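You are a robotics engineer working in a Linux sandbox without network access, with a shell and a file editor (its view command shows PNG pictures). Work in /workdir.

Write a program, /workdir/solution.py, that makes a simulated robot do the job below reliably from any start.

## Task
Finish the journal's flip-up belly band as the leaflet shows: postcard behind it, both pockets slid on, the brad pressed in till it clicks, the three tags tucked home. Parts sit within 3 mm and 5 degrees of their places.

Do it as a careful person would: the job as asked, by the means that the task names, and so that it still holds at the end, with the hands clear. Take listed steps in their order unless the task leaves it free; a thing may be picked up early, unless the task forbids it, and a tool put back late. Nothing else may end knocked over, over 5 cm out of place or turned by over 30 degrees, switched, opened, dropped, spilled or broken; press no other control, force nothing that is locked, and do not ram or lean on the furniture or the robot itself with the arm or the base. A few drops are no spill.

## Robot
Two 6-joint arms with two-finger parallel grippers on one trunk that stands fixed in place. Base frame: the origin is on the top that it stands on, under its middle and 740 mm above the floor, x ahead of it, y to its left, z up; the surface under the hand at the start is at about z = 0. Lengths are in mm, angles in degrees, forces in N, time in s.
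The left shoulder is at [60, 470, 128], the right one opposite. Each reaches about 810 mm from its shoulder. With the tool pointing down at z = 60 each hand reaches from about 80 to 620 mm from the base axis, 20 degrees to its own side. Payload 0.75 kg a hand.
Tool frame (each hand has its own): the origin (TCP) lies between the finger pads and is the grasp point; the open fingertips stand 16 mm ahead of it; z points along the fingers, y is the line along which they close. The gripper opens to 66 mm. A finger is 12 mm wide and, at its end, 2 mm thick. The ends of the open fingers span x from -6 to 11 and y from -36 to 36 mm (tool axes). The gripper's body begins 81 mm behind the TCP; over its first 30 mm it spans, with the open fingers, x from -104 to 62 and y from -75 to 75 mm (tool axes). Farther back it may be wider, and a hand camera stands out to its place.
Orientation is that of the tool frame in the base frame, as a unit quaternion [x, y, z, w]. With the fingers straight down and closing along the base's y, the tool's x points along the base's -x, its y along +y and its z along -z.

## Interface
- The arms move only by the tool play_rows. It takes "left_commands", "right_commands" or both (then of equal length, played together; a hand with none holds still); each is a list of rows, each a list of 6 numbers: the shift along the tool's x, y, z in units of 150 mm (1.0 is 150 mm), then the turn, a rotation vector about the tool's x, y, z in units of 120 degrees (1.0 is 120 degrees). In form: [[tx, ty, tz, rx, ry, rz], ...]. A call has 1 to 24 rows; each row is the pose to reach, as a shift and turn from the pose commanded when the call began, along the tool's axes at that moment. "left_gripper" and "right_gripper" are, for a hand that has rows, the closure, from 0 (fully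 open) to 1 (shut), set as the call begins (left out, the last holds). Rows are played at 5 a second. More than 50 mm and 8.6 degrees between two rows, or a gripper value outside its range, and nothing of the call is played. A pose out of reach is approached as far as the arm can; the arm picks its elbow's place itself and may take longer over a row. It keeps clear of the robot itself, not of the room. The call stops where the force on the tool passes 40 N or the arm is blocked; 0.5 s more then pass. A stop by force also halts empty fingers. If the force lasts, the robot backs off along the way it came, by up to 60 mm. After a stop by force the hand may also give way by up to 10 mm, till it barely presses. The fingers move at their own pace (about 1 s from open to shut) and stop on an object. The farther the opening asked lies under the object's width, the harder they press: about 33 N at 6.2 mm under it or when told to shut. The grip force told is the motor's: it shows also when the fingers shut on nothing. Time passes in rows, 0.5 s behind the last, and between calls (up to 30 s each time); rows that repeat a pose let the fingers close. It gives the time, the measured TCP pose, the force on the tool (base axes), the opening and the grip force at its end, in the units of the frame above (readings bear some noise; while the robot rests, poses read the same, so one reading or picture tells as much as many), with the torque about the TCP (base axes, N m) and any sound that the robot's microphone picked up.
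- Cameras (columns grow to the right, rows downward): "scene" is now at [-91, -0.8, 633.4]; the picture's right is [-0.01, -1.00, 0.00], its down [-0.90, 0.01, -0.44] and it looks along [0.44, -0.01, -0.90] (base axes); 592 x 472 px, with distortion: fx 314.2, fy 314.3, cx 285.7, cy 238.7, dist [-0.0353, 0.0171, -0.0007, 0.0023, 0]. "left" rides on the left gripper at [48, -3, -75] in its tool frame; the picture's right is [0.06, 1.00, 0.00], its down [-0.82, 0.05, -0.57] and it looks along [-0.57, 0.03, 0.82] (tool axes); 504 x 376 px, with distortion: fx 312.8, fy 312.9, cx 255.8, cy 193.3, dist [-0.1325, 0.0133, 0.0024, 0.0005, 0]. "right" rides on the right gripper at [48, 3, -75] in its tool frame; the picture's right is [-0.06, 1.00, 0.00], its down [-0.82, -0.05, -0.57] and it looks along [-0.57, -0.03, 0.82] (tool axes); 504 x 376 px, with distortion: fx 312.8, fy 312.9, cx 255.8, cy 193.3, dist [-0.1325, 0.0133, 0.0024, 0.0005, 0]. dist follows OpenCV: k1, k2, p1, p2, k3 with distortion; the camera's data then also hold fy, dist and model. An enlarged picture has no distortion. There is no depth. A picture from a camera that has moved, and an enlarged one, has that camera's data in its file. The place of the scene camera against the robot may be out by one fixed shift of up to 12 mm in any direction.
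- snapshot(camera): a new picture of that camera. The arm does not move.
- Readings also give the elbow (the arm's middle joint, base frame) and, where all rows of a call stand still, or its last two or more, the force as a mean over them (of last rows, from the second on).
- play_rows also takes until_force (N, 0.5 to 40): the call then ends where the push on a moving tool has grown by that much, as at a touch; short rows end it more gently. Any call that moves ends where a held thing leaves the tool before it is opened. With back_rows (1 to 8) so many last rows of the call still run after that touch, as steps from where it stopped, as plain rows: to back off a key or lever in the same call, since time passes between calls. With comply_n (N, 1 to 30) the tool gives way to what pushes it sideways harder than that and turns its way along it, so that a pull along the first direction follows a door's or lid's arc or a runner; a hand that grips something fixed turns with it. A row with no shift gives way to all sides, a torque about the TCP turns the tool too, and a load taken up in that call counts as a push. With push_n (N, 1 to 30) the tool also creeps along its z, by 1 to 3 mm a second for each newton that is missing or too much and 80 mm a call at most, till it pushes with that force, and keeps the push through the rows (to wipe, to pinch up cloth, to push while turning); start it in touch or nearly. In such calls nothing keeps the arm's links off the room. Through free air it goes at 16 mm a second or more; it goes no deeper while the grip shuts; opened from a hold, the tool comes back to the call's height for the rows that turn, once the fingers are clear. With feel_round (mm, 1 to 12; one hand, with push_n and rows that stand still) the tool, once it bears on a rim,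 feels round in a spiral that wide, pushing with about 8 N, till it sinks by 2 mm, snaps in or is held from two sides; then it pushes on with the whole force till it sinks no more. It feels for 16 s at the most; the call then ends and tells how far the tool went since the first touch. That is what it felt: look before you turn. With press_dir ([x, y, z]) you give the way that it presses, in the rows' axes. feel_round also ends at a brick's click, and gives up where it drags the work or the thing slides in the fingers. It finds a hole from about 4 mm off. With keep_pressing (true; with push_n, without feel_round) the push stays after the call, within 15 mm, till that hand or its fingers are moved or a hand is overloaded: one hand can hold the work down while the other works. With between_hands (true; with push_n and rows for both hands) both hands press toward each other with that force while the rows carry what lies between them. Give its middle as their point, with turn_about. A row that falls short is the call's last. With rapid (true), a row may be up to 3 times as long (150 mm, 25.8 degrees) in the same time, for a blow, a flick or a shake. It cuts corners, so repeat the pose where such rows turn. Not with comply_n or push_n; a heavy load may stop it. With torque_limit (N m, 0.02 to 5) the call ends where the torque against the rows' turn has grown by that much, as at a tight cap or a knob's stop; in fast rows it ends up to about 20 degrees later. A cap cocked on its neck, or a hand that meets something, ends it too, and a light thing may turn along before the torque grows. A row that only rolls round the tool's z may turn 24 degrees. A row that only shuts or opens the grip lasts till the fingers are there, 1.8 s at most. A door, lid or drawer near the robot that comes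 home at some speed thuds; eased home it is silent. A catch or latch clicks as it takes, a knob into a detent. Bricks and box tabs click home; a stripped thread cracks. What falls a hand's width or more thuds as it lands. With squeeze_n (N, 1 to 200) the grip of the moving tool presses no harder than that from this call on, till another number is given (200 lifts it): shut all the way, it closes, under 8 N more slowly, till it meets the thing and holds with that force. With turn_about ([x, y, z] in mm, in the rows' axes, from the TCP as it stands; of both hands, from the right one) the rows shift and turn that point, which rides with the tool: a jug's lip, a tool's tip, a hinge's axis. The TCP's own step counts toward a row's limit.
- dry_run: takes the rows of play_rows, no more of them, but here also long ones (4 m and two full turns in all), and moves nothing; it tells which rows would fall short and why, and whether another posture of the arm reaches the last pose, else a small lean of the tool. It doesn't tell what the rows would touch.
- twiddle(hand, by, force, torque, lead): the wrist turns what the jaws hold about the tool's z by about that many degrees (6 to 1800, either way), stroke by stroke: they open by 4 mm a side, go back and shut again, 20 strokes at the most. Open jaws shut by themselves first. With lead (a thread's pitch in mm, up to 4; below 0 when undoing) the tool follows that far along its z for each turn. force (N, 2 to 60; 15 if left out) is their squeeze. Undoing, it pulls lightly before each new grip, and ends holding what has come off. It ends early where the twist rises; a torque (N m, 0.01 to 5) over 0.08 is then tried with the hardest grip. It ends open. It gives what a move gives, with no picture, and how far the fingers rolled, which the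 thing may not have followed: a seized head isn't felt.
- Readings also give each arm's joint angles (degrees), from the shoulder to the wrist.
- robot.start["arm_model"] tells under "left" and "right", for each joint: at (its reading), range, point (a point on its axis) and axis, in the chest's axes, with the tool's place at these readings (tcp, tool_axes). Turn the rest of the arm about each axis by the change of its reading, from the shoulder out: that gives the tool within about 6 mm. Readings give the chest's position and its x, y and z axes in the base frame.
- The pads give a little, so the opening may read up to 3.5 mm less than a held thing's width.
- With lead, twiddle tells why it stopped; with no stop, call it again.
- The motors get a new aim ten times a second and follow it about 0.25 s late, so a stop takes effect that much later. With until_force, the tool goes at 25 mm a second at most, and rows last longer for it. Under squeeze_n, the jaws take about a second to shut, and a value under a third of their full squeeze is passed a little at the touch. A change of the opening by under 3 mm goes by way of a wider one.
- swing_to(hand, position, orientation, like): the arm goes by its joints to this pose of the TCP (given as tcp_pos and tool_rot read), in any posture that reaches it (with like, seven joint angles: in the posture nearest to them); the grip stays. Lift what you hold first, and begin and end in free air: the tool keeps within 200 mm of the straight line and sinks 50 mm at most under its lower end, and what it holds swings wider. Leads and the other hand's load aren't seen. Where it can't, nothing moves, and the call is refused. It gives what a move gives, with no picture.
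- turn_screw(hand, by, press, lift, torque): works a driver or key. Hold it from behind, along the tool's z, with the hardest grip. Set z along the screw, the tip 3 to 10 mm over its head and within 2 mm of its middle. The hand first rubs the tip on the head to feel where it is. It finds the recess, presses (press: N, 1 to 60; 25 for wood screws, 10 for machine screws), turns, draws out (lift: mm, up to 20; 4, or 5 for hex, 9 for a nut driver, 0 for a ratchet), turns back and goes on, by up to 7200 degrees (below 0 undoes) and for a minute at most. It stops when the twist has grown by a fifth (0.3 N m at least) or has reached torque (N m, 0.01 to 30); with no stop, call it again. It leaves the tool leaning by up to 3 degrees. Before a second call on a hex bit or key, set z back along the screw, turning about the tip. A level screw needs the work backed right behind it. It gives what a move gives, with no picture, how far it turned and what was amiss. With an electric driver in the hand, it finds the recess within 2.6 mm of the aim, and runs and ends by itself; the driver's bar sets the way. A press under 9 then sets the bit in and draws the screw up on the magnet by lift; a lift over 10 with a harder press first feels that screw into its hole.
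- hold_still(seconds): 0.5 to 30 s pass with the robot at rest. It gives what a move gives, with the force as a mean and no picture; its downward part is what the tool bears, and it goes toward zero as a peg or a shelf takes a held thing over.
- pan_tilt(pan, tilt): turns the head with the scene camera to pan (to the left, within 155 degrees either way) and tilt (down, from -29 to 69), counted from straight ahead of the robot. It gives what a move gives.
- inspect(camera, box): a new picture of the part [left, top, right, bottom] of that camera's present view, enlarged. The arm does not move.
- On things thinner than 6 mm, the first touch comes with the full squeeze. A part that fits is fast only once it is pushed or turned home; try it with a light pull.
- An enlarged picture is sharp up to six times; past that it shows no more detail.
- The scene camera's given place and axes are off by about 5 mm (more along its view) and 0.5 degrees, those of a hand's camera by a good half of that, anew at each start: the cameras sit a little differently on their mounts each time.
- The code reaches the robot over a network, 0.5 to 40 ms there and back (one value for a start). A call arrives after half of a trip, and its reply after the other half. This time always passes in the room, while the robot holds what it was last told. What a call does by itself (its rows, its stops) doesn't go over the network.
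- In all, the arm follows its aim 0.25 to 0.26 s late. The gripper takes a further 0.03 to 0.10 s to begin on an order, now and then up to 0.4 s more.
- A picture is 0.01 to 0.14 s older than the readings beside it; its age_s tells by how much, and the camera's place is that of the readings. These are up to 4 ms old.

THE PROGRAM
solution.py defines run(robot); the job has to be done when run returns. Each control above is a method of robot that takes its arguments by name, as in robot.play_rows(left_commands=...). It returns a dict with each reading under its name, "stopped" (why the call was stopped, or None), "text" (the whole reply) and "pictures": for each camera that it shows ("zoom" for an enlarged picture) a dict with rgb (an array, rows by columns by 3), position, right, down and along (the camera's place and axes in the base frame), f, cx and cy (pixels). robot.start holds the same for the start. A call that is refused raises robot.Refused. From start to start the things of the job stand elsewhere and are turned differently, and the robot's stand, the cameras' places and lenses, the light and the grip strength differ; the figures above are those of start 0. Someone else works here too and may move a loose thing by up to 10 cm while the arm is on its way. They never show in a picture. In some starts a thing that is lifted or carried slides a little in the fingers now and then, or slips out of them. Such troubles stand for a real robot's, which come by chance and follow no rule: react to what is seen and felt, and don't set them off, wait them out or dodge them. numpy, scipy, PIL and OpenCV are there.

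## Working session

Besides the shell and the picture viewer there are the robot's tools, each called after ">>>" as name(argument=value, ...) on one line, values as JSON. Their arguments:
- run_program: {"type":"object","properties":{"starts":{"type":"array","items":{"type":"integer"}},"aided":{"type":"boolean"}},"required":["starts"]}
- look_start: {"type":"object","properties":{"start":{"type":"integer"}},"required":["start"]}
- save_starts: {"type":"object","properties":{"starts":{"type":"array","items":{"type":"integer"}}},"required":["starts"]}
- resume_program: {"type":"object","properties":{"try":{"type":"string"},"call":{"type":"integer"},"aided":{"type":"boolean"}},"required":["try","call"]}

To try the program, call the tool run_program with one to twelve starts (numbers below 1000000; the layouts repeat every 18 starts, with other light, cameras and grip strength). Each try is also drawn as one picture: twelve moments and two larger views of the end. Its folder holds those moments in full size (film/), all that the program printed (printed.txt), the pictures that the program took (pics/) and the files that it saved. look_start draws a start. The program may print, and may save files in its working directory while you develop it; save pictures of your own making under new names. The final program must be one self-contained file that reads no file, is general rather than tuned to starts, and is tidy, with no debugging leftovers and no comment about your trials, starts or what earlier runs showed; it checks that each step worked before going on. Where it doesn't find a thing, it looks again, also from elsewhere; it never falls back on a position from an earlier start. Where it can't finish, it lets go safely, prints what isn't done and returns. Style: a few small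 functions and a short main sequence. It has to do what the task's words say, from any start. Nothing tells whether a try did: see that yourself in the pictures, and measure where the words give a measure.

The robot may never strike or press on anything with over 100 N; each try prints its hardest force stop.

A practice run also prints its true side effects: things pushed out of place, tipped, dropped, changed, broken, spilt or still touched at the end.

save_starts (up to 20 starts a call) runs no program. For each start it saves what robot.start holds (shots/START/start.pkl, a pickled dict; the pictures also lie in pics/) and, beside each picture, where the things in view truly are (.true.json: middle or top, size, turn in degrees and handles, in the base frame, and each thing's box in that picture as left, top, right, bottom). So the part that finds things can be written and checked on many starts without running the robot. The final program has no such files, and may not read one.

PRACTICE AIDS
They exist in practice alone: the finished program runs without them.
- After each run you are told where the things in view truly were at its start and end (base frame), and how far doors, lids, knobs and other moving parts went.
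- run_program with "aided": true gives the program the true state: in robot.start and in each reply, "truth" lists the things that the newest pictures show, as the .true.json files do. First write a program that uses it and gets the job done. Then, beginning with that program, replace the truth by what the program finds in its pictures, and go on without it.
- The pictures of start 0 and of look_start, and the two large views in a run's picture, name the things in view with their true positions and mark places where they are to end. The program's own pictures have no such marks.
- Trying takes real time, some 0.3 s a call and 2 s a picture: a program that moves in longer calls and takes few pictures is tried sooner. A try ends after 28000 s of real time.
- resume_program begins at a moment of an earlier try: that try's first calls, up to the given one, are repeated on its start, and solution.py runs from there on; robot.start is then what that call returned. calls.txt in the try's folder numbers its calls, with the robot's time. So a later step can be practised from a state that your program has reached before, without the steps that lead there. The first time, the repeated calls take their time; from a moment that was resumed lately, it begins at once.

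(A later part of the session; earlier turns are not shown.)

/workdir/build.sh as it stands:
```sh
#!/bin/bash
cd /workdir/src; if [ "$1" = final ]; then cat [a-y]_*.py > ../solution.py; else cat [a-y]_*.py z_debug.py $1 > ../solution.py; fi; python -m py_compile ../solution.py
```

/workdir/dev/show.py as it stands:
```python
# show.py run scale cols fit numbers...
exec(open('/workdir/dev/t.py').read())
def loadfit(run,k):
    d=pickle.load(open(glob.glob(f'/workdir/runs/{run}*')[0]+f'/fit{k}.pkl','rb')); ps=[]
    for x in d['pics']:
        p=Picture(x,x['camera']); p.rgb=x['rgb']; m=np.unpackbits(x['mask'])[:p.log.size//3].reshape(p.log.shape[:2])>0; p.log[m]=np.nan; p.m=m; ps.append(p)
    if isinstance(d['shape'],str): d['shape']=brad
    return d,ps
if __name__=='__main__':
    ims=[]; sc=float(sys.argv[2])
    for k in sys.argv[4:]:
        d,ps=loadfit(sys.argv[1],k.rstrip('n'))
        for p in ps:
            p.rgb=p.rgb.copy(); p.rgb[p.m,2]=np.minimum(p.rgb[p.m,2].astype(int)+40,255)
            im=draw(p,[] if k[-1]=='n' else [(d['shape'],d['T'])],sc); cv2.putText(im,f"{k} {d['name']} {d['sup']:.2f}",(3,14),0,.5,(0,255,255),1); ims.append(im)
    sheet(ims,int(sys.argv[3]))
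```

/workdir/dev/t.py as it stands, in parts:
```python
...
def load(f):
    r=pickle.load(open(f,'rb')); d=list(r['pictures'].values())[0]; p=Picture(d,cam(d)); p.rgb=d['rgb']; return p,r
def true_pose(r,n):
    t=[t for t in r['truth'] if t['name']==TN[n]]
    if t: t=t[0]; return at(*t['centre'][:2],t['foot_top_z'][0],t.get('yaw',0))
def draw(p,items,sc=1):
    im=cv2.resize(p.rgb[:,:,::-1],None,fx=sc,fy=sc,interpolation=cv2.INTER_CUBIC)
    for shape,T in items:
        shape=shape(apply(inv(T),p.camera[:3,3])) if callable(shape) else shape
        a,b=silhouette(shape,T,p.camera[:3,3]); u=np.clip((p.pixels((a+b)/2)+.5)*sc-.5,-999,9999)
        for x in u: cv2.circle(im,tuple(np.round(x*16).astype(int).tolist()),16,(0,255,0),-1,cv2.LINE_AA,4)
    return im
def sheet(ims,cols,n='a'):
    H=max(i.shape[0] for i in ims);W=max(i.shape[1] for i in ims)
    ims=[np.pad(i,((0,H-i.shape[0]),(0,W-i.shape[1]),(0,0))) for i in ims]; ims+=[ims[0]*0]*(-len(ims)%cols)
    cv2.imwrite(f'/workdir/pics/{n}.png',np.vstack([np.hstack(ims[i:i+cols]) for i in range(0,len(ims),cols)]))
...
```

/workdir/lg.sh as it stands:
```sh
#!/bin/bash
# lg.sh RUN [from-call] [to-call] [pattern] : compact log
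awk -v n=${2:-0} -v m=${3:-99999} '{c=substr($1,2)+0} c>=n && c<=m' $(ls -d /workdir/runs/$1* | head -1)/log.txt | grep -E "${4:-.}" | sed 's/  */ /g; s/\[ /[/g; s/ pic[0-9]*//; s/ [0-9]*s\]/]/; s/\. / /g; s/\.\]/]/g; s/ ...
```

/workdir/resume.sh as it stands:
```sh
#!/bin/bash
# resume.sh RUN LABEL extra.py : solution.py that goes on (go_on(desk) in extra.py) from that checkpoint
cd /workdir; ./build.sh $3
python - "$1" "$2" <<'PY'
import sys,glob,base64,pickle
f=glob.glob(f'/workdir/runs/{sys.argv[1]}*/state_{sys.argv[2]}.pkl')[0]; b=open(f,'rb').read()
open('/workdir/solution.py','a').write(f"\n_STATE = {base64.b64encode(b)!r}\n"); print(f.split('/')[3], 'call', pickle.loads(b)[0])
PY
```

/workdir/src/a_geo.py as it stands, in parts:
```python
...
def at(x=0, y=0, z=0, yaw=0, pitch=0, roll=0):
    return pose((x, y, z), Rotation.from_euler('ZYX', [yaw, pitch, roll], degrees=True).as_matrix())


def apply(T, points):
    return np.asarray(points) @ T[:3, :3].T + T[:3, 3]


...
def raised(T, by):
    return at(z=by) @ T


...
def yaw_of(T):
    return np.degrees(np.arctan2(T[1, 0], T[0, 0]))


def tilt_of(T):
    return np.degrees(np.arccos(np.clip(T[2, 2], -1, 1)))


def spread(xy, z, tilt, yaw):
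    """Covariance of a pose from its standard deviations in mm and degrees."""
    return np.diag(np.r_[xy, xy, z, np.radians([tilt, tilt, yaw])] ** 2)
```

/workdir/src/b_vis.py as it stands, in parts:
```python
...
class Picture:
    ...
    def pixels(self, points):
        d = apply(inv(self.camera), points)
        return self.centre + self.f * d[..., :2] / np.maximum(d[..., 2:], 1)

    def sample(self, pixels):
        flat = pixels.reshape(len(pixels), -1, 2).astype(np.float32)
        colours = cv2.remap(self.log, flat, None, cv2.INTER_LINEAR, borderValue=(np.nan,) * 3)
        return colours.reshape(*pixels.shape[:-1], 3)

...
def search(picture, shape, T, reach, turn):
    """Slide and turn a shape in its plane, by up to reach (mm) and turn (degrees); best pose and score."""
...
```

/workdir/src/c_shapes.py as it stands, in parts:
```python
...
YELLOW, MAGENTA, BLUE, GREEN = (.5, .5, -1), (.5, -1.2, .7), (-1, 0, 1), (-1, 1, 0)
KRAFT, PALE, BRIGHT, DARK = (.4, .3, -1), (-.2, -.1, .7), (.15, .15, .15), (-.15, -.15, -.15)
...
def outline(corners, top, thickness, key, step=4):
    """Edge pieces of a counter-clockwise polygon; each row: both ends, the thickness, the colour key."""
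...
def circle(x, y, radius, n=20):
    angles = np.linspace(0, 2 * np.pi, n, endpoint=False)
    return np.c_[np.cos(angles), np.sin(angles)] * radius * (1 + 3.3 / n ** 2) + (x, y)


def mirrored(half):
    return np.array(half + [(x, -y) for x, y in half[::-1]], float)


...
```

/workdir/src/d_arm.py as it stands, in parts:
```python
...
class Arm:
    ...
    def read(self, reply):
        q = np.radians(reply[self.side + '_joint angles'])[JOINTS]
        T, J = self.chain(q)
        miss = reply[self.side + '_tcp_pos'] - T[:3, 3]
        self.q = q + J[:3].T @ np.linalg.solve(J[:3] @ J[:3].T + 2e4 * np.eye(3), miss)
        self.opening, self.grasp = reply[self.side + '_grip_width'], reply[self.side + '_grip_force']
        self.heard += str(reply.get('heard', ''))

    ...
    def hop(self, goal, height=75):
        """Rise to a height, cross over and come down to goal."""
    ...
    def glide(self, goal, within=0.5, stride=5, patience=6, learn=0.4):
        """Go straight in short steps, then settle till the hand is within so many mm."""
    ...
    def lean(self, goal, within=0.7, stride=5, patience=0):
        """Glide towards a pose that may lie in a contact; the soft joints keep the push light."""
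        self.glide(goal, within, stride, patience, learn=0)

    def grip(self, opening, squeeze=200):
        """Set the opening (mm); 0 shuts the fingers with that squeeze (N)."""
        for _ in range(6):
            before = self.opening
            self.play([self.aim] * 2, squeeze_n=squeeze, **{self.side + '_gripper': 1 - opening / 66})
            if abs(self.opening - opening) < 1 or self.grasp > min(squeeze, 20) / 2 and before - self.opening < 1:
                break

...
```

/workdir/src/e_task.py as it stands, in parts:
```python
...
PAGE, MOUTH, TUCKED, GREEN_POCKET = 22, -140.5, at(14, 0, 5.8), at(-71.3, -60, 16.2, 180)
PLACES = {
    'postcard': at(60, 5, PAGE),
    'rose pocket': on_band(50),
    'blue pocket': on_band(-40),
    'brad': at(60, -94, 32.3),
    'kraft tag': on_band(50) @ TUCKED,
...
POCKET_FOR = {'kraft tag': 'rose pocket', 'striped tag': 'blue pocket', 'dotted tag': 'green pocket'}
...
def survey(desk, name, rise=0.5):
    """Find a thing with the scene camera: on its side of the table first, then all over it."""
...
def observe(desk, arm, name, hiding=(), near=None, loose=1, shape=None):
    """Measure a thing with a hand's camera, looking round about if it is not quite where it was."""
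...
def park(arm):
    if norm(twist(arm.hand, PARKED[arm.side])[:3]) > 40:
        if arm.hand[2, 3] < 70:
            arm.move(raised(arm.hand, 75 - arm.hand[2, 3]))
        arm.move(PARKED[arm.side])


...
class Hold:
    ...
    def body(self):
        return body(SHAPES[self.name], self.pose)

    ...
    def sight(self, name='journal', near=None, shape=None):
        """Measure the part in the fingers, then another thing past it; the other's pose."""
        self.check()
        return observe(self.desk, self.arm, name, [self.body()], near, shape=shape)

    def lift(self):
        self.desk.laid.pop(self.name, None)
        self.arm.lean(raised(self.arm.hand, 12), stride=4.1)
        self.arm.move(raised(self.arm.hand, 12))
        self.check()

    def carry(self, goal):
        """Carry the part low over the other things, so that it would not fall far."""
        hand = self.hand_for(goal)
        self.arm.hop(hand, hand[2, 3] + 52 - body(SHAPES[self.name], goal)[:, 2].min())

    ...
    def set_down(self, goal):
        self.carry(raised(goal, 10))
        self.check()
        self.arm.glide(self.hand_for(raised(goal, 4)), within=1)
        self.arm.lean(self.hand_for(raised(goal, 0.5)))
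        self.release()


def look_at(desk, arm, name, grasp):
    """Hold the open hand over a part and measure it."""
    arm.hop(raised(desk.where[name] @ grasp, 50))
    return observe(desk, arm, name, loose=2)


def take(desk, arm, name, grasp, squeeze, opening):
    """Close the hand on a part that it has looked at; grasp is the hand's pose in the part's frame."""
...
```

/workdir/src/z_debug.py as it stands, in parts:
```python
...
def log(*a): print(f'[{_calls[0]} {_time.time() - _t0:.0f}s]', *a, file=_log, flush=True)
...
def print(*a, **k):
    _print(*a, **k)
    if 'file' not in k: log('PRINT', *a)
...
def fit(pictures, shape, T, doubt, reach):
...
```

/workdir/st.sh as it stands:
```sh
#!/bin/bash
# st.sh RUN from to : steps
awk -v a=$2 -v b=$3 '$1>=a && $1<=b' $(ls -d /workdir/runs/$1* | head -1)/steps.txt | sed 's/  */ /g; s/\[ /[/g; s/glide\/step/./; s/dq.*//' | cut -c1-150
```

```bash
cd /workdir; ./lg.sh 032 430 800 'rel|LOOK|PRINT|CHECK|NOTE|true (open|str)|sup 0.[0-5]' | head -70; ls runs/032*/film
```

```text
[430] CHECKPOINT striped
[509] rel dotted tag [50.6 0.1 21.6 -0.2 -1.8 0.7] sight_pocket
[515] fit66 observe journal sup 0.54 at [276.3 83.8 -0.2 -101.5 -0.5 0.3] d [-0.1 -0.6 -0.8 0.3 0.6 -0.4]
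[515] rel dotted tag [48.4 1.2 5.9 0.4 -0.4 -0.4] sight_pocket
[523] true open journal [282.0, 82.0, 14.0] -101.0 0 [0.0, 28.0]
[523] true striped [228.0, 14.0, 40.0] -100.0 17 [23.0, 56.0]
[524] fit68 observe journal sup 0.57 at [276.3 82.7 1.1 -97 -0 0.5] d [0 -1 1.4 0.4 -0.3 4.5]
[524] rel dotted tag [43.2 -9.5 -1.7 -3.1 -0.9 1.3] sight_pocket
[529] fit70 observe journal sup 0.45 at [276.4 83.3 2.4 -98.7 -0.2 1.1] d [0.1 0.5 1.3 -0.3 -0.5 -1.7]
[530] fit71 observe journal sup 0.42 at [324.1 74.5 2.7 -98.4 0.6 1.1] d [-1.1 -0.1 1.6 0.5 -0.7 2.6]
[530] PRINT the journal is not where it was: looking again
[570] fit78 check dotted tag sup 0.59 at [214.4 -148.6 36.4 81.6 2.8 1.7] d [-0.5 1.3 0.3 -2.3 2.2 -1.9]
[575] rel dotted tag [50.8 1 18.5 -1.6 -1.8 0.9] sight_pocket
[584] fit82 observe journal sup 0.34 at [275 77.6 -0.1 -100.8 -0.4 0.1] d [-0.5 -0 0.1 -0.1 -0 0.4]
[585] fit83 observe journal sup 0.39 at [313.7 97.4 9.1 -89.4 -0.9 3.2] d [5.6 3.5 9.3 -0.6 -3.1 -0.2]
[585] PRINT the journal is not where it was: looking again
[626] fit90 check dotted tag sup 0.54 at [216.9 -149.3 32.4 86.4 -1.2 1.7] d [0.2 0 -0.5 0.7 1.1 0 ]
[630] fit91 check dotted tag sup 0.52 at [242.1 225.1 38.7 77.7 -1.9 1.2] d [-0.3 1.8 1.6 1 0.8 -0.9]
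[631] rel dotted tag [54.1 -2.8 18.9 -2.8 -2.7 3 ] sight_pocket
[641] fit94 observe journal sup 0.56 at [275 77.2 0.1 -99.6 -0.4 1 ] d [-1.6 -0.1 -1.7 0.6 0.7 -0.1]
[641] rel dotted tag [49.5 0.7 5.8 -1.5 -0.7 2.1] sight_pocket
[650] fit95 check dotted tag sup 0.55 at [233.5 206.9 23.3 79.3 1.6 0.5] d [-0.6 0 1.3 -2.2 1.8 -1.2]
[651] rel dotted tag [34.2 2.1 2.8 -0.2 1.2 1.1] sight_pocket
[653] fit98 observe journal sup 0.58 at [272.5 78 -0.2 -100.7 -0.3 0.4] d [-0.5 0.1 0 0 0.2 -0.3]
[653] rel dotted tag [34 2.3 3.7 0 2.7 2.1] slide_home
[655] true open journal [283.0, 79.0, 14.0] -101.0 0 [0.0, 28.0]
[655] true striped [229.0, 11.0, 40.0] -100.0 17 [23.0, 56.0]
[656] fit100 observe journal sup 0.56 at [270 78 -0.1 -101.2 0.3 -0.7] d [-2.5 -0 0.1 0.8 0.9 -0.5]
[656] rel dotted tag [12 -2.2 0.7 0.7 2.8 -0.9] slide_home
[665] rel dotted tag [2.4 -4.3 3.3 -0.8 0.4 -0 ] slide_home
[672] true open journal [282.0, 79.0, 14.0] -101.0 0 [0.0, 28.0]
[672] true striped [228.0, 11.0, 40.0] -100.0 17 [23.0, 56.0]
[673] rel dotted tag [0.8 -5.5 2.8 0.4 1.4 -2.2] slide_home
[680] true open journal [281.0, 79.0, 14.0] -100.0 0 [0.0, 28.0]
[680] true striped [227.0, 10.0, 40.0] -99.0 17 [23.0, 56.0]
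[681] rel dotted tag [-0.3 -2.8 2.1 0.7 1.3 -2 ] slide_home
[694] fit108 observe journal sup 0.37 at [272.4 74.8 -0.2 -99.9 -0.5 0.6] d [2.1 -1.8 -0.4 -0.5 -0.4 0.1]
[695] fit109 observe journal sup 0.47 at [313.3 66.7 -0.9 -99.9 -1 0.4] d [2.2 -1.8 -1.1 -1 -0.1 0.1]
[722] fit113 observe journal sup 0.51 at [312.8 64.2 0.2 -100.8 -1.4 -0 ] d [-0.5 -2.5 1.1 -0.3 0.4 -1 ]
[722] rel dotted tag [49.1 2.4 18.4 2 1.4 -1 ] sight_pocket
[727] fit115 observe journal sup 0.39 at [312.9 64.9 -0.3 -100.8 -2.2 -0 ] d [0.1 0.7 -0.5 -0.8 0.2 0.1]
[728] fit116 observe journal sup 0.21 at [349.1 15.4 5.6 -86.4 -3.6 3 ] d [3.7 0.2 5.4 -2.1 -3.1 2.5]
[728] PRINT the journal is not where it was: looking again
[746] fit119 survey journal sup 0.34 at [276.5 77.5 -1 170.6 -1.7 -1.1] d [-1.7 -0.6 -1 1.3 1.6 -1.4]
[748] fit120 survey journal sup 0.37 at [276.8 77.6 -1.3 170.5 -1.8 -1.1] d [-1.3 -0.2 -1.3 1.3 1.6 -1.5]
[748] PRINT the journal is not to be seen
[748] PRINT TROUBLE 
00_231s.png
01_265s.png
02_295s.png
03_328s.png
04_367s.png
05_410s.png
06_455s.png
07_506s.png
08_564s.png
09_628s.png
10_696s.png
11_746s.png
```

View /workdir/runs/032_start0/film.png

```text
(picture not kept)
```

```bash
cd /workdir; ./lg.sh 032 380 432 'fit|true (str|blue)' | cut -c1-110; ./st.sh 032 394 405 | cut -c1-110
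```

```text
[381] true striped [329.0, -246.0, 49.0] -95.0 14 [35.0, 64.0]
[381] fit36 check striped tag sup 0.80 at [323.9 -247.7 34.5 -97.9 0 1.8] d [1.5 -0.8 0.8 1.1 -1.5 -2.8]
[385] true striped [217.0, -26.0, 63.0] -99.0 12 [49.0, 76.0]
[385] fit37 check striped tag sup 0.80 at [211.9 -26.8 48.8 -99.5 -1.2 -0.7] d [-1.1 0.8 -0.6 0.5 1 2.3]
[386] fit38 observe journal sup 0.94 at [275.7 85.8 0.1 -101.4 -0.1 -0.3] d [-1.2 -0.3 0.1 0 0.3 0.4]
[387] fit39 observe blue pocket sup 0.54 at [224.8 35.3 26 -100.7 0.2 0.1] d [0.1 0.4 1.1 0.2 -0.4 0.7]
[392] true striped [219.0, -25.0, 52.0] -100.0 12 [39.0, 65.0]
[392] fit40 check striped tag sup 0.72 at [213.4 -25.5 37.9 -99.5 -1 -0 ] d [-0.1 0.5 -0.4 0.2 0.3 0.8]
[393] fit41 observe journal sup 0.97 at [275.6 85.8 0.3 -101.6 -0 0 ] d [-0.1 -0 0.2 -0 -0.3 -0.3]
[394] fit42 observe blue pocket sup 0.65 at [224.2 34.8 24.9 -101.2 0.2 0.2] d [-0.1 -0.7 -1.1 -0 0.1 -0.3]
[402] true striped [219.0, -13.0, 45.0] -102.0 11 [33.0, 58.0]
[402] fit43 check striped tag sup 0.85 at [214.4 -14.1 31.5 -101.6 -1.7 -0.1] d [-0.2 -0.5 0.5 -0.1 0.3 -0.2]
[403] fit44 observe journal sup 0.95 at [276.1 86.2 0.2 -101.6 0.1 -0.1] d [0.5 0.4 -0.1 0.1 0 0.1]
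[404] fit45 observe blue pocket sup 0.61 at [224.8 35.1 24.8 -101 0.3 0.2] d [-0 -0 0 0 -0 0.1]
[405] fit46 check striped tag sup 0.84 at [214.4 -14.1 31.3 -101.6 -2 -0 ] d [-0 -0 -0.2 -0.4 -0 -0 ]
[406] fit47 observe journal sup 0.96 at [276 86.2 0.2 -101.6 0.1 -0 ] d [-0 -0.1 -0 -0 -0 -0 ]
[408] true striped [225.0, 12.0, 44.0] -102.0 13 [30.0, 58.0]
[408] fit48 check striped tag sup 0.70 at [219.6 10.4 30.7 -101.3 -0.6 0.6] d [-0.2 -0.6 0.4 -0.5 -0.3 0.1]
[409] fit49 observe journal sup 0.88 at [275.7 86.4 -0.1 -101.6 0 -0 ] d [-0.4 0.2 -0.3 -0 -0 -0 ]
[416] true striped [227.0, 23.0, 45.0] -102.0 14 [30.0, 59.0]
[416] fit50 check striped tag sup 0.68 at [221.8 21.9 31.4 -102.7 0.8 -1.3] d [0.4 0.1 0.2 1.1 1 -0.9]
[417] fit51 observe journal sup 0.82 at [276.2 86.1 0.1 -101.6 0 -0.1] d [0.5 -0.3 0.1 -0 0 -0.1]
[428] true striped [227.0, 23.0, 40.0] -101.0 18 [24.0, 57.0]
[428] fit52 observe striped tag sup 0.54 at [222.3 20.2 31.7 -101.4 1 0.5] d [0.2 -2 0.5 0.8 -0.6 0.1]
[429] fit53 observe journal sup 0.90 at [276.8 86 0.2 -101.7 -0 0.2] d [0.7 -0.1 0.1 -0.1 -0.3 -0 ]
[432] fit54 survey journal sup 0.95 at [276.8 86.2 0 -101.8 -0 0 ] d [-1.4 -0.1 0 -0 -0 2.2]
395 r . at [208.5 -54.5 39.8 78.9 -12.4 -0.5] w 13.6 g 16 F [-0.6 0.7 1.9] err [2.2 -0.5 -0.3] 
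396 r . at [207.2 -53.7 40.8 78.4 -12.3 -0.4] w 13.6 g 16 F [-0.8 -4.6 -0.8] err [0.9 0.2 0.7] 
397 r . at [206.5 -53.6 40.2 78.6 -12.2 -0.3] w 13.6 g 16 F [-0.8 -1.2 0.6] err [0.2 0.4 0.1] 
398 r . at [205.9 -53.8 34.9 78.6 -12. -0.1] w 13.6 g 16 F [-0.5 -1.8 -0.1] err [-0.4 0.2 -2.3] 
399 r . at [207. -50.3 35.7 78.5 -11.7 -0.4] w 13.6 g 16 F [-1.6 -4.9 -0.7] err [-0.1 -0.2 -1.5] 
400 r . at [207.5 -46.3 36.9 78.4 -11.9 -0.2] w 13.6 g 16 F [-1.5 -4.1 -0.2] err [-0.4 -0.2 -0.3] 
401 r . at [208.6 -41.6 37.1 78.4 -12. -0.2] w 13.6 g 16 F [-1. -4.5 -0.8] err [-0. 0.6 -0.1] 
```

```bash
cd /workdir; ./lg.sh 032 359 381 'fit|true (str)' | cut -c1-110; ./st.sh 032 368 381 | cut -c1-110; python dev/show.py 032 0.9 4 34 35 36 37 43 50 52 53
```

```text
[361] fit32 survey journal sup 0.94 at [276.8 86.2 -0 -101.8 -0 0 ] d [-1.3 -0.1 -0 -0 -0 -1.8]
[363] fit33 survey striped tag sup 0.58 at [326.6 -247 14.6 -94.8 -0 -1 ] d [0.1 1.1 -0.4 0.1 1 1.2]
[366] fit34 observe striped tag sup 0.63 at [324.1 -248.2 10.9 -94.4 -1.6 -0.2] d [-2.5 -1.1 -3.7 -1.6 -0.8 0.
[368] fit35 observe striped tag sup 0.59 at [324 -247.1 11.7 -94.7 -1.1 0.3] d [-0.1 1 0.8 0.5 -0.5 -0.3]
[381] true striped [329.0, -246.0, 49.0] -95.0 14 [35.0, 64.0]
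[381] fit36 check striped tag sup 0.80 at [323.9 -247.7 34.5 -97.9 0 1.8] d [1.5 -0.8 0.8 1.1 -1.5 -2.8]
369 r take/grip at [320.5 -276. 32.9 85.6 -13.7 0.2] w 27.8 g 0 F [0.4 0.2 1.5]
370 r . at [319.4 -275.1 29.7 85.6 -14. 0. ] w 27.8 g 0 F [1. -0.1 1.4] err [-1.7 0.3 -0.2] 
371 r . at [320.9 -274.2 26.5 85.4 -14.2 -0. ] w 27.8 g 0 F [0.2 -0.4 1.4] err [-0.8 0.7 -0.5] 
372 r . at [321. -274.2 23. 85.5 -14.1 0.2] w 27.8 g 0 F [-0.1 0.7 1.9] err [-0.3 0.4 -0.3] 
373 r . at [322.2 -274.7 19.3 85.2 -14.1 -0.3] w 27.8 g 0 F [0.8 0.2 2.3] err [0.5 0.3 -0.7] 
374 r . at [321.7 -275.3 16.5 85.6 -14.1 -0.4] w 27.8 g 0 F [0. -0.3 3.5] err [-0.1 -0.4 -0.5] 
375 r take/grip at [321.4 -275.2 16.4 85.5 -14. -0.4] w 13.6 g 16 F [-0.2 -1.9 4.5]
376 r take/grip at [321.4 -275.2 16.4 85.5 -14. -0.4] w 13.6 g 16 F [-0.5 -1.7 6.2]
377 r . at [320.7 -274.9 18.7 85.4 -13.8 -0.5] w 13.6 g 15 F [0. -0.9 -2.5] err [-0.7 0.2 -1.7] 
378 r . at [320.6 -274.2 22.9 85.5 -14. -0.6] w 13.6 g 16 F [-0.4 0.1 -3.4] err [-0.8 0.9 -1.5] 
379 r . at [320.4 -274.6 27.1 85.5 -14. -0.5] w 13.6 g 16 F [-0.5 -0.4 -3.2] err [-0.9 0.6 -1.3] 
380 r lift/move at [319.8 -275. 38.6 85.1 -13.9 -0.6] w 13.6 g 16 F [0.6 -0.9 -3. ]
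```

View /workdir/pics/a.png

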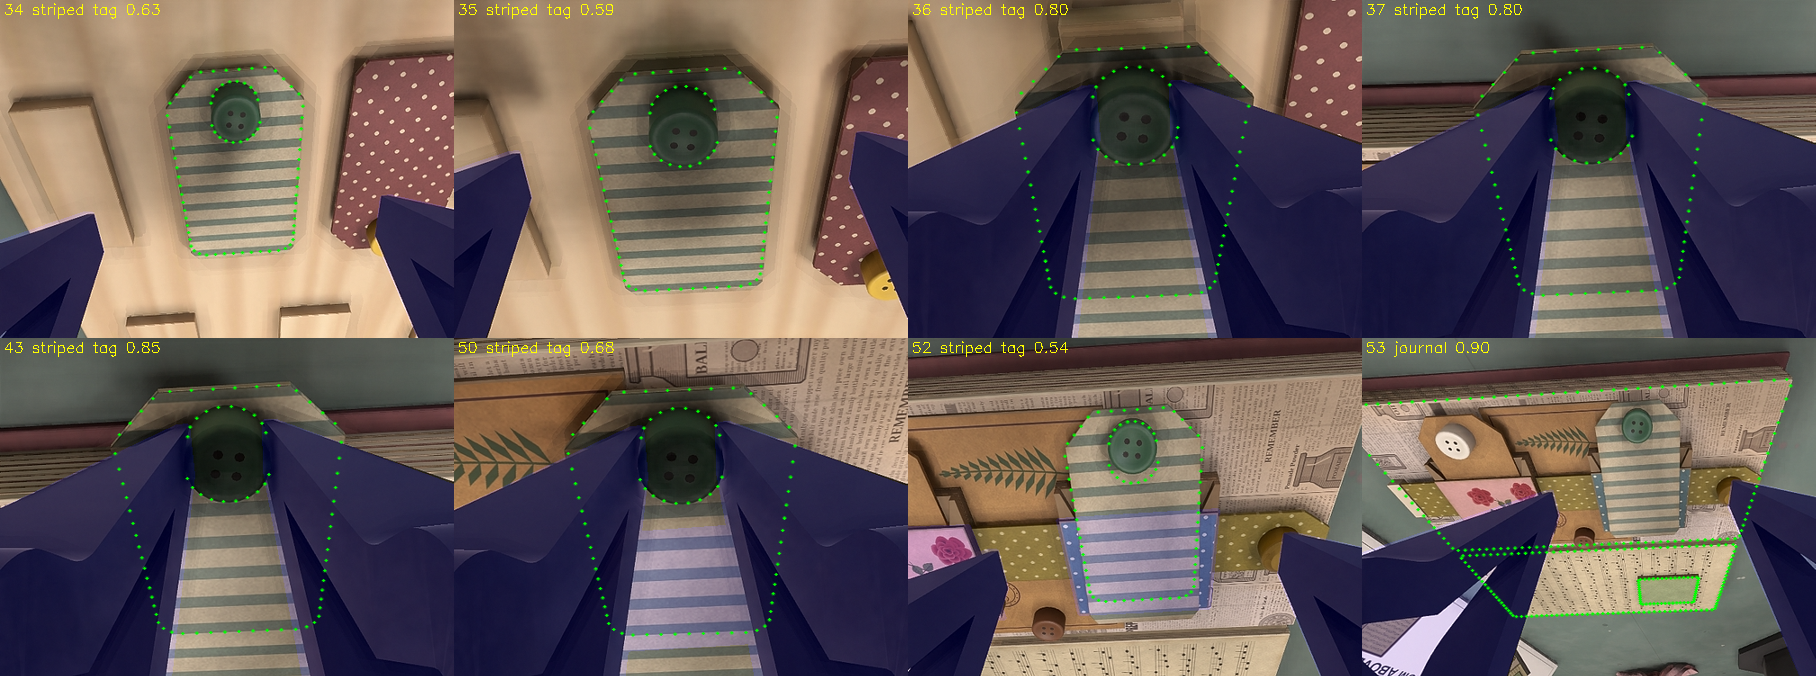

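```bash
cd /workdir; ./lg.sh 032 0 800 'observe (kraft|dotted)|survey (kraft|dotted)' | head -12 | cut -c1-100; cat > dev/b4.py <<'E'
__name__='x'
exec(open('/workdir/dev/show.py').read())
ims=[]
for k in sys.argv[2:]:
    d,ps=loadfit(sys.argv[1],k); p=ps[0]; ims.append(draw(p,[],1.3))
sheet(ims,3)
E
python dev/b4.py 032 35 $(./lg.sh 032 0 800 'observe (kraft|dotted)' | awk 'NR==2||NR==5{print substr($2,4)}') 66 68 82
```

```text
[218] fit1 survey dotted tag sup 0.91 at [268.5 -242.8 14.4 85.7 -0.6 0.9] d [0.6 -1 -0.6 0.6 0.8 1.
[285] fit11 survey kraft tag sup 0.85 at [383.5 -251.4 15.5 -94.6 -0.2 0.7] d [0.5 -1.2 0.5 -0.2 -0.
[288] fit12 observe kraft tag sup 0.94 at [381.7 -253.5 13.1 -94.4 -0.5 0.3] d [-1.8 -2 -2.4 -0.3 0.
[290] fit13 observe kraft tag sup 0.95 at [381.5 -253 13 -94.5 -0.3 0.2] d [-0.3 0.4 -0 0.2 0 -0 ]
[357] fit30 observe kraft tag sup 0.77 at [310.4 1.8 31 -101.8 1.4 0 ] d [0.4 -1.3 2.1 1.1 -0.3 -0.3
[434] fit55 survey dotted tag sup 0.89 at [269.1 -242.7 14.4 85.8 -0.5 0.8] d [1.2 -0.8 -0.6 0.6 0.8
[437] fit56 observe dotted tag sup 0.87 at [267.4 -244.2 13.4 85.7 -1.6 0 ] d [-1.7 -1.5 -1.1 1 -0.9
[439] fit57 observe dotted tag sup 0.81 at [266.9 -244.3 13.4 85.9 -1.6 -0.1] d [-0.6 -0.1 0 0 -0.2 
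[476] fit60 observe dotted tag sup 0.87 at [216.7 -149.6 14.2 84.6 0 0.6] d [0 -1.3 -1.4 -0 0.6 -0.4
[478] fit61 observe dotted tag sup 0.95 at [216.5 -149.4 14.9 84.6 -0.1 0.1] d [-0.2 0.2 0.7 0.1 -0.
[551] fit75 survey dotted tag sup 0.87 at [218.8 -148.3 14.1 84 -0.6 1.1] d [1.1 -0.6 -0.9 0.7 1 0 ]
[555] fit76 observe dotted tag sup 0.92 at [216.7 -149.8 14.5 83.5 -0.1 0.8] d [-2.1 -1.5 0.4 -0.5 -
```

View /workdir/pics/a.png

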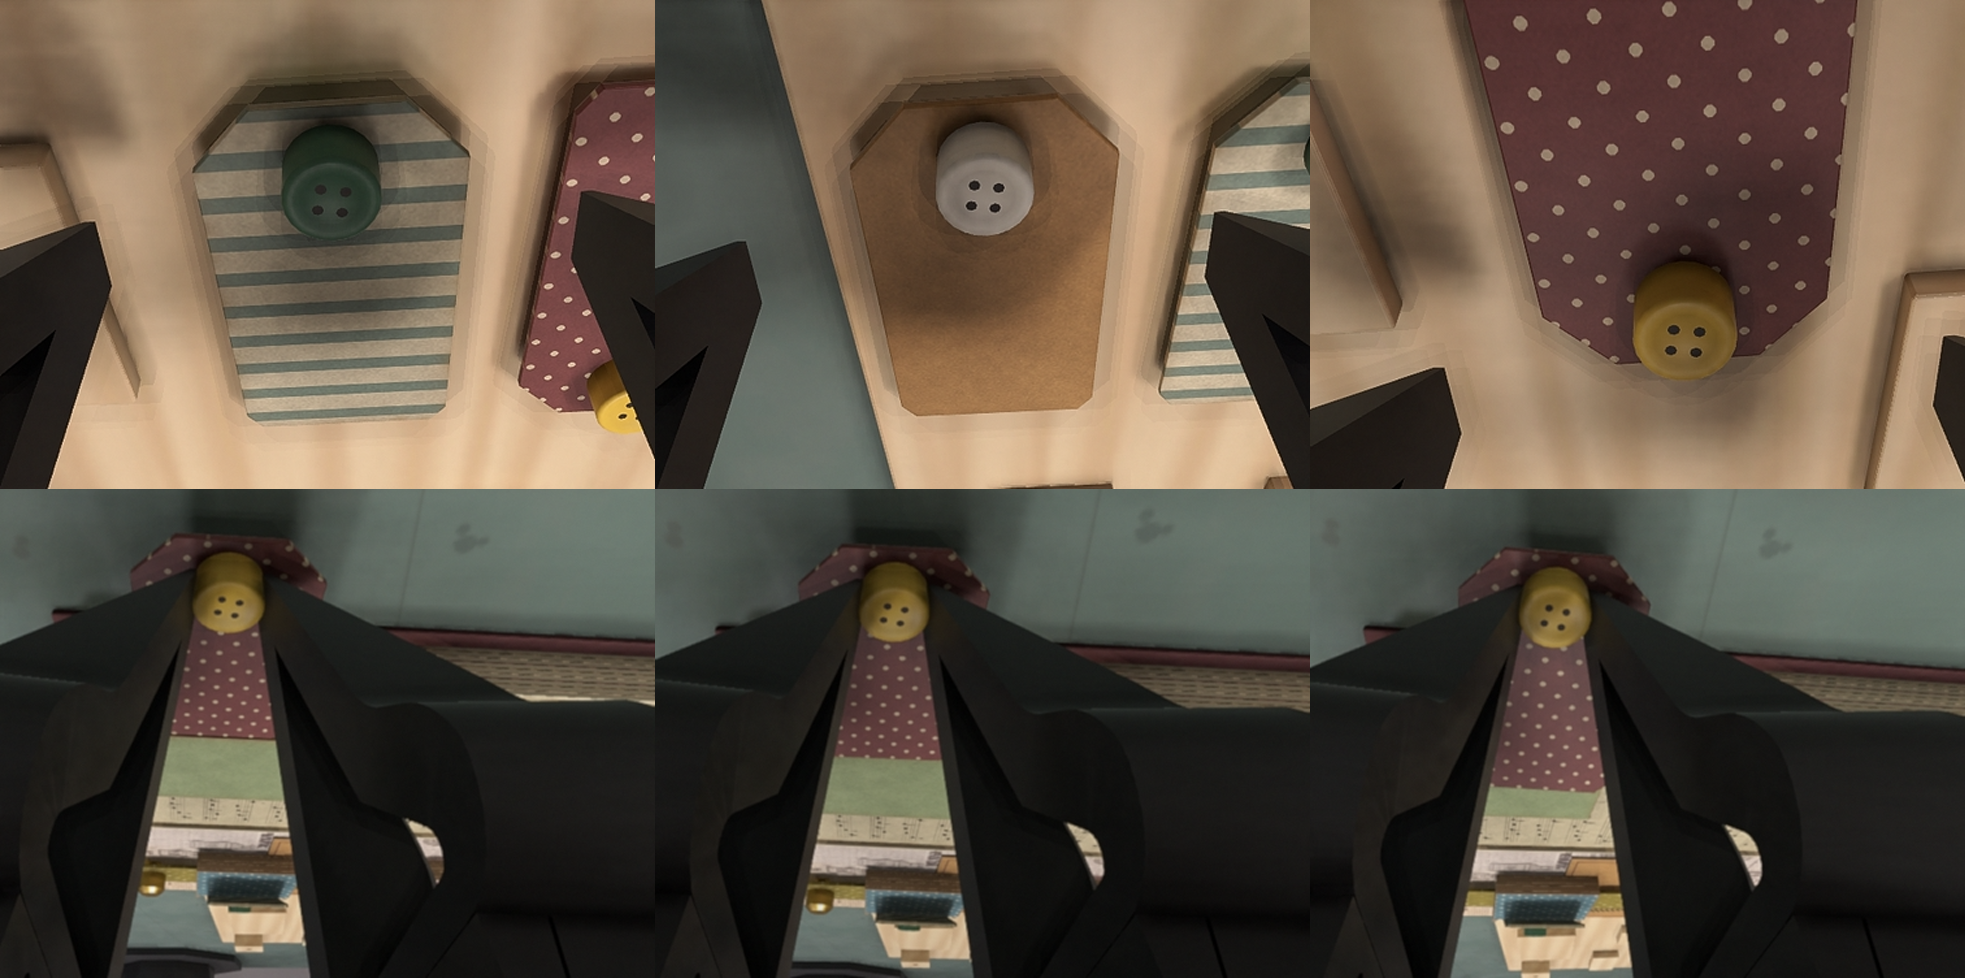

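```bash
cd /workdir; cat > src/x1.py <<'E'

def go_on(desk):
    arm = desk.right
    for pitch in (0, -15, -28):
        J = desk.where['journal']; g = at(100, -100, PAGE, 90, pitch)
        arm.hop(raised(J @ g, 45)); arm.grip(66); J = observe(desk, arm, 'journal'); arm.grip(15)
        arm.glide(raised(J @ g, 8), within=0.7); out = []
        for h in (6, 5, 4, 3, 2, 1, 0, -1, -2, -3):
            arm.lean(raised(J @ g, h)); out.append(round(float((inv(J) @ arm.hand)[2, 3] - PAGE), 1))
        log('touch', pitch, out)
        arm.lean(raised(J @ g, 10))
    arm.grip(66)
    for name in ('kraft tag', 'striped tag', 'dotted tag'):
        survey(desk, name); grasp = at(28, 0, 6.5, 90 if name != 'dotted tag' else -90)
        look_at(desk, arm, name, grasp)
        hold = take(desk, arm, name, grasp, 15, 28); hold.lift()
        if name != 'dotted tag':
            hold.carry(desk.where['journal'] @ PLACES[name] @ at(48, 0, 6)); J = hold.sight()
            desk.where[POCKET_FOR[name]] = J @ PLACES[POCKET_FOR[name]]
            with contextlib.suppress(Trouble): observe(desk, arm, POCKET_FOR[name], [hold.body()])
        hold.set_down(hold.origin); park(arm)
E
./resume.sh 032 brad x1.py
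```

```text
032_start0 call 281
```

>>> resume_program(try="032_start0", call=281, aided=true)

```text
start 0: the program ran to its end; ended at 441 s after 121 calls; force stops 0; side effects: band kraft is still touched; band kraft does not stay where it was left; picture: runs/033_start0/film.png
truly, at the start (base frame, mm): open journal middle [281.0, 88.0, 14.0], turned -102.0 degrees; fern postcard middle [219.0, -160.0, 20.0], turned -95.0 degrees; rose pocket middle [383.0, -143.0, 20.0], turned -95.0 degrees; blue pocket middle [303.0, -136.0, 20.0], turned -95.0 degrees; kraft button tag middle [388.0, -249.0, 20.0], turned -95.0 degrees; striped button tag middle [330.0, -244.0, 20.0], turned -95.0 degrees; dotted button tag middle [273.0, -239.0, 20.0], turned -95.0 degrees; brass brad middle [200.0, -258.0, 20.0], turned -95.0 degrees; belly band middle [382.0, 5.0, 132.0], turned to 97.0 degrees (shut 0.0, open 150.0); belly band leaflet middle [571.0, 194.0, 133.0], turned -93.0 degrees; ephemera board middle [298.0, -196.0, 10.0], turned -95.0 degrees
truly, at the end (base frame, mm): open journal middle [284.0, 94.0, 14.0], turned -103.0 degrees; fern postcard middle [275.0, 34.0, 27.0], turned -103.0 degrees; rose pocket middle [318.0, 23.0, 29.0], turned -103.0 degrees; blue pocket middle [232.0, 44.0, 29.0], turned -103.0 degrees; kraft button tag middle [307.0, -41.0, 45.0], turned -102.0 degrees; striped button tag middle [330.0, -244.0, 20.0], turned -95.0 degrees; dotted button tag middle [272.0, -240.0, 20.0], turned -95.0 degrees; brass brad middle [179.0, 56.0, 29.0], turned -97.0 degrees; belly band middle [270.0, 35.0, 28.0], turned to -0.0 degrees (shut 0.0, open 150.0); ephemera board middle [298.0, -197.0, 10.0], turned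 -95.0 degrees; pink toddler t-shirt middle [338.0, 555.0, 23.0]; belly band leaflet middle [571.0, 194.0, 133.0], turned -93.0 degrees
truly, parts that move: belly band turns from 0 (shut) to 150 (open) degrees: 97 at the start, -0 to 97 on the way, -0 at the end
TROUBLE the journal is not where it was
```

```bash
cd /workdir; ./lg.sh 033 0 999 'touch|fit|true kraft'| cut -c1-110;  ./st.sh 033 296 306 | cut -c1-110; python dev/show.py 033 0.9 4 0 5 6 7 8 9
```

```text
[285] fit0 observe journal sup 0.91 at [275.8 86.3 0.2 -101.7 0.1 -0.1] d [-1 -0.4 -0.1 0.2 0.1 0.2]
[304] touch 0 [5.6, 5.1, 4.6, 4.1, 0.9, 1.1, 0.7, 0.7, 0.7, 0.7]
[311] fit1 observe journal sup 0.93 at [276.6 86.6 0.4 -101.7 0.1 -0.1] d [0.8 0.2 0.2 -0 0 -0 ]
[336] touch -15 [2.9, 2.6, 2.7, 2.6, 2.3, 2.1, 2.1, 2.1, 2.1, 2.1]
[343] fit2 observe journal sup 0.93 at [276.4 86.9 0.3 -101.7 0.1 -0.2] d [-0.2 0.3 -0.1 0.1 0.1 0 ]
[366] touch -28 [5.2, 5.0, 4.2, 3.6, 3.6, 3.6, 3.6, 3.6, 3.6, 3.5]
[371] fit3 survey kraft tag sup 0.87 at [383.4 -251.5 15.4 -94.5 -0.2 0.7] d [0.4 -1.3 0.4 -0.2 -0.7 -2.5]
[375] fit4 observe kraft tag sup 0.91 at [381.4 -253.6 13.3 -94.6 -1.1 0.6] d [-2 -2 -2.1 -1 0.1 -0.1]
[377] fit5 observe kraft tag sup 0.87 at [381.2 -253.1 13.2 -94.7 -0.9 0.1] d [-0.2 0.5 -0.1 0.3 0.5 -0.1]
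[396] true kraft [386.0, -249.0, 42.0] -95.0 0 [36.0, 47.0]
[396] fit6 check kraft tag sup 0.94 at [379.7 -253.7 34.6 -94.5 0.2 0 ] d [0.4 -1.1 -0.7 0.6 -0.1 -0.1]
[400] true kraft [307.0, -41.0, 45.0] -102.0 0 [40.0, 51.0]
[400] fit7 check kraft tag sup 0.91 at [301.2 -44.4 39.5 -101.7 0.6 -0.3] d [-0.1 -0 0.3 0.4 0.3 0.2]
[401] fit8 observe journal sup 0.00 at [276.4 86.9 0.3 -101.7 0.1 -0.2] d [0 0 0 0 0 0]
[402] fit9 observe journal sup 0.15 at [284 37 0.1 -110 -0.1 -0.2] d [-0.6 -1 -0.1 -0.2 -0 -0.3]
296 r . at [157.6 9.1 27.4 -11.8 0.1 0.3] w 15.2 g 0 F [1. -0.6 1.7] err [-0.1 0.5 0.1] 
297 r . at [157.6 9. 26.9 -11.8 0.1 0.2] w 15.2 g 0 F [-0.3 -2.8 0.7] err [-0.1 0.4 0.6] 
298 r . at [157.6 9.5 26.4 -11.7 0.1 0.3] w 15.2 g 0 F [0.4 0.8 2. ] err [-0.1 0.9 1.1] 
299 r . at [157.3 8.4 23.2 -11.7 0.1 0.1] w 15.2 g 0 F [-1.1 -1.9 4. ] err [-0.4 -0.3 -1.1] 
300 r . at [156.9 8.5 23.4 -11.7 0.3 0.1] w 15.2 g 0 F [-0.8 -2.3 0. ] err [-0.8 -0.1 0.1] 
301 r . at [157.5 9.4 23. -11.6 0.3 0.3] w 15.6 g 1 F [-1.2 -2. 8.1] err [-0.2 0.7 0.7] 
302 r . at [157.5 9.4 23. -11.6 0.3 0.3] w 15.5 g 1 F [0. -3.1 3.9] err [-0.2 0.7 1.7] 
303 r . at [157.5 9.3 23. -11.6 0.3 0.2] w 15.5 g 0 F [-1.6 -4.4 6.1] err [-0.2 0.7 2.7] 
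304 r . at [157.5 9.3 23. -11.6 0.3 0.2] w 15.5 g 1 F [-0.5 -4.5 9.7] err [-0.2 0.7 3.7] 
305 r . at [158. 10. 27.3 -11.6 0.3 0.1] w 15.1 g 0 F [0.4 0.4 -1.9] err [0.4 1.1 -0.4] 
306 r . at [158. 8.7 28.2 -11.6 0.3 -0.2] w 15.1 g 0 F [-0.4 1.3 -1.6] err [0.3 0. -4.1] 
```

View /workdir/pics/a.png

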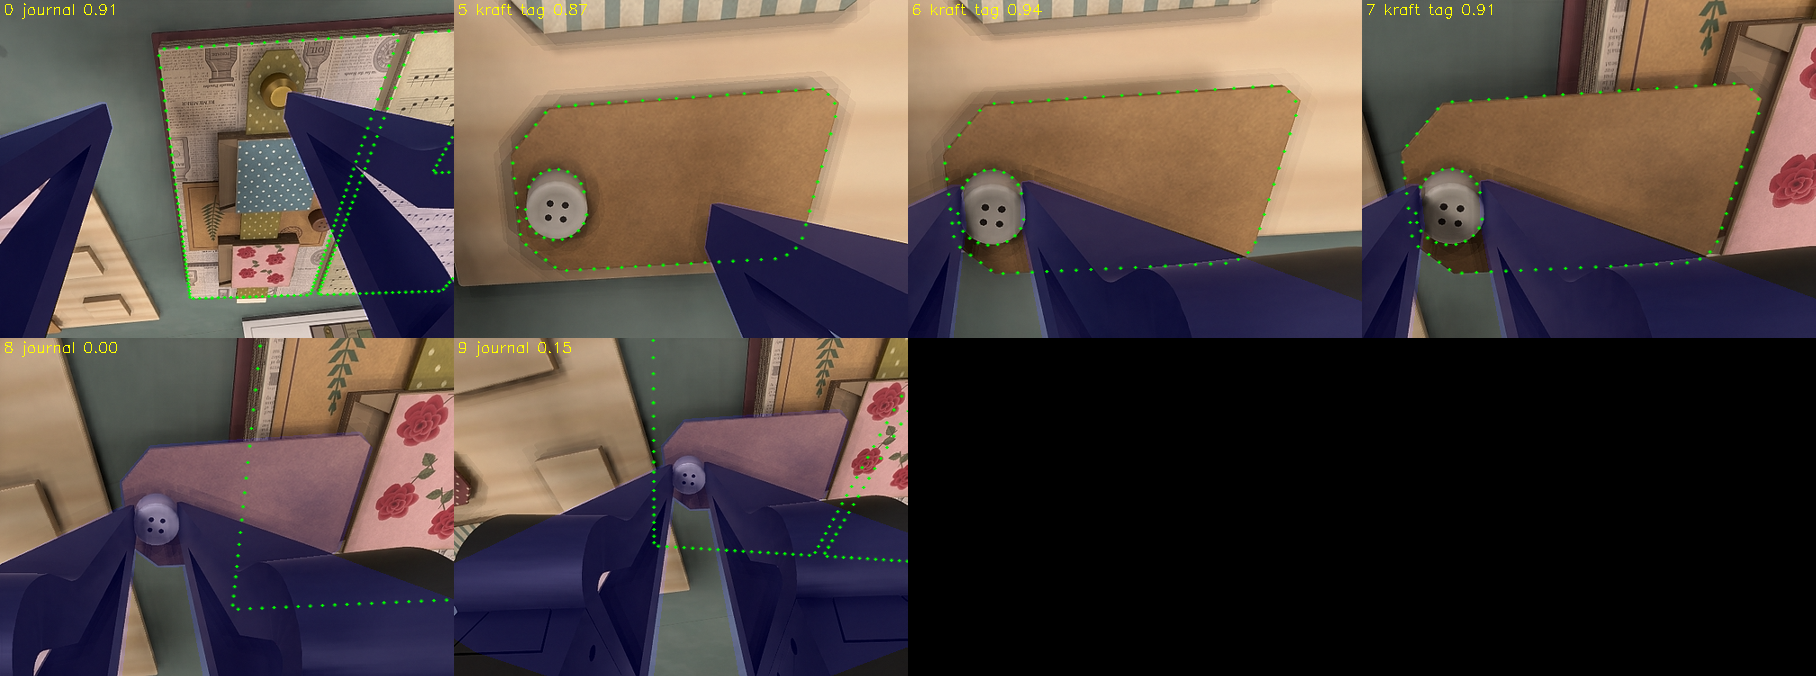

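```bash
cd /workdir; cat > dev/b5.py <<'E'
__name__='x'
exec(open('/workdir/dev/show.py').read())
import json
for t in json.load(open(glob.glob('/workdir/shots/0/pics/*scene*.true.json')[0]))['things']:
    if 'tag' in t['name'] or 'post' in t['name']: print(t['name'],t['size'])
d,ps=loadfit('032',35); p=ps[0]; T=d['T']
pts=apply(T,np.c_[np.linspace(-30,10,200),np.full(200,10),np.full(200,1.6)]); c=p.sample(p.pixels(pts)[:,None])[:,0]; o=np.argsort(c.mean(1))
stripe,cream=c[o[:40]].mean(0),c[o[-90:-20]].mean(0); wood=p.sample(p.pixels(apply(T,[(-10,-27,0),(-45,0,0)]))[:,None])[:,0].mean(0)
print('stripe',stripe,'cream',cream,'wood',wood)
V={'kraft tag':[('032',12),('032',13),('033',4),('033',5),('033',6),('033',7)],'striped tag':[('032',34),('032',35)],'dotted tag':[('032',56),('032',57),('032',60),('032',61),('032',76)]}
TAG=mirrored([(38, 11.5), (28, 21.5), (-35, 21.5), (-38, 18.5)])
def mk(key,th,bk): return np.vstack([outline(TAG,1.6,th,key),outline(circle(28,0,7.4),10.6,9,bk)])
S={'kraft tag':[mk(YELLOW,1.6,PALE),mk(YELLOW,0,PALE),mk((.5,.3,-.6),0,PALE),mk((.8,.3,-1),0,PALE)],
 'striped tag':[mk(GREEN,1.6,GREEN),mk(GREEN,0,GREEN),mk((-1,.5,.9),0,GREEN),mk((-1.2,.6,.9),0,GREEN),mk((-1.2,.6,.8),0,(-.9,.6,0)),mk((-1.2,.6,.6),0,(-.9,.6,0))],
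 'dotted tag':[mk(MAGENTA,1.6,YELLOW),mk(MAGENTA,0,YELLOW),mk((.5,-1.3,.6),1.6,YELLOW)]}
for n in V:
    L=[loadfit(*v) for v in V[n]]
    for sh in S[n]:
        out=[]
        for d,ps in L:
            T,s,_=fit(ps,sh,d['T'],spread(3,3,1,2),4); out.append(f'{T[2,3]:.1f}/{s:.2f}/{tilt_of(T):.1f}')
        sv=[]
        for k in (0,1,7,10,13,16):
            p,r=load(f'/workdir/surv/board{k}.pkl'); T0=true_pose(r,n)@at(yaw=180*(n=='dotted tag'))
            T,sc=search(p,sh,at(270,-200,15),170,180); T,s,_=fit([p],sh,T,spread(5,.5,.3,3),4); sv.append(f'{s:.2f}'+'X'*int(norm((T-T0)[:2,3])>22 or abs(yaw_of(inv(T0)@T))>5))
        print(n,*out,'|',*sv)
E
python dev/b5.py
```

```text
fern postcard [104.0, 70.0, 11.0]
kraft button tag [76.0, 43.0, 11.0]
striped button tag [76.0, 43.0, 11.0]
dotted button tag [76.0, 43.0, 11.0]
stripe [4.45 4.46 4.36] cream [5.01 4.95 4.81] wood [5.4  5.24 5.04]
kraft tag 13.0/0.94/0.6 13.0/0.96/0.4 13.3/0.92/1.4 13.1/0.90/0.9 34.6/0.96/0.2 39.4/0.90/0.6 | 0.56 0.76 0.65 0.85 0.84 0.81
kraft tag 13.3/0.80/0.2 13.3/0.76/0.3 13.8/0.92/1.9 13.5/0.89/1.3 35.0/0.92/0.3 39.9/0.81/0.3 | 0.41 0.77 0.51 0.71 0.46 0.55
kraft tag 13.1/0.82/0.3 13.2/0.76/0.2 13.3/0.91/1.4 13.4/0.95/1.2 34.9/0.94/0.3 39.7/0.86/0.3 | 0.40 0.75 0.48 0.78 0.55 0.68
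kraft tag 13.3/0.83/0.4 13.3/0.76/0.3 13.7/0.96/1.8 13.5/0.91/1.3 35.0/0.92/0.3 39.9/0.81/0.4 | 0.44 0.78 0.56 0.69 0.49 0.61
striped tag 11.1/0.60/1.6 11.9/0.61/1.2 | 0.87 0.51 0.77 0.72 0.85 0.77
striped tag 11.9/0.62/1.9 12.6/0.60/1.3 | 0.73 0.83 0.72 0.82 0.83 0.74
striped tag 11.5/0.83/0.2 12.2/0.87/0.3 | 0.82 0.69 0.82 0.75 0.90 0.80
striped tag 11.5/0.85/0.3 12.3/0.89/0.4 | 0.85 0.74 0.84 0.79 0.94 0.81
striped tag 11.5/0.86/0.6 12.3/0.92/0.4 | 0.86 0.72 0.80 0.94 0.96 0.90
striped tag 11.8/0.75/1.9 12.3/0.75/1.3 | 0.84 0.80 0.74 0.89 1.00 0.91
dotted tag 13.2/0.87/2.0 13.4/0.83/1.9 14.1/0.89/0.6 14.9/0.96/0.2 14.4/0.92/0.5 | 0.76 0.61 0.75 0.84 0.85 0.89
dotted tag 13.2/0.87/2.0 13.4/0.83/1.9 14.1/0.81/0.8 14.9/0.83/0.3 14.2/0.80/0.6 | 0.65 0.74 0.61 0.83 0.81 0.81
dotted tag 13.5/0.87/2.1 13.6/0.79/1.7 15.0/0.91/0.4 15.3/0.95/0.3 15.1/0.89/0.4 | 0.68 0.80 0.78 0.84 0.85 0.81
```

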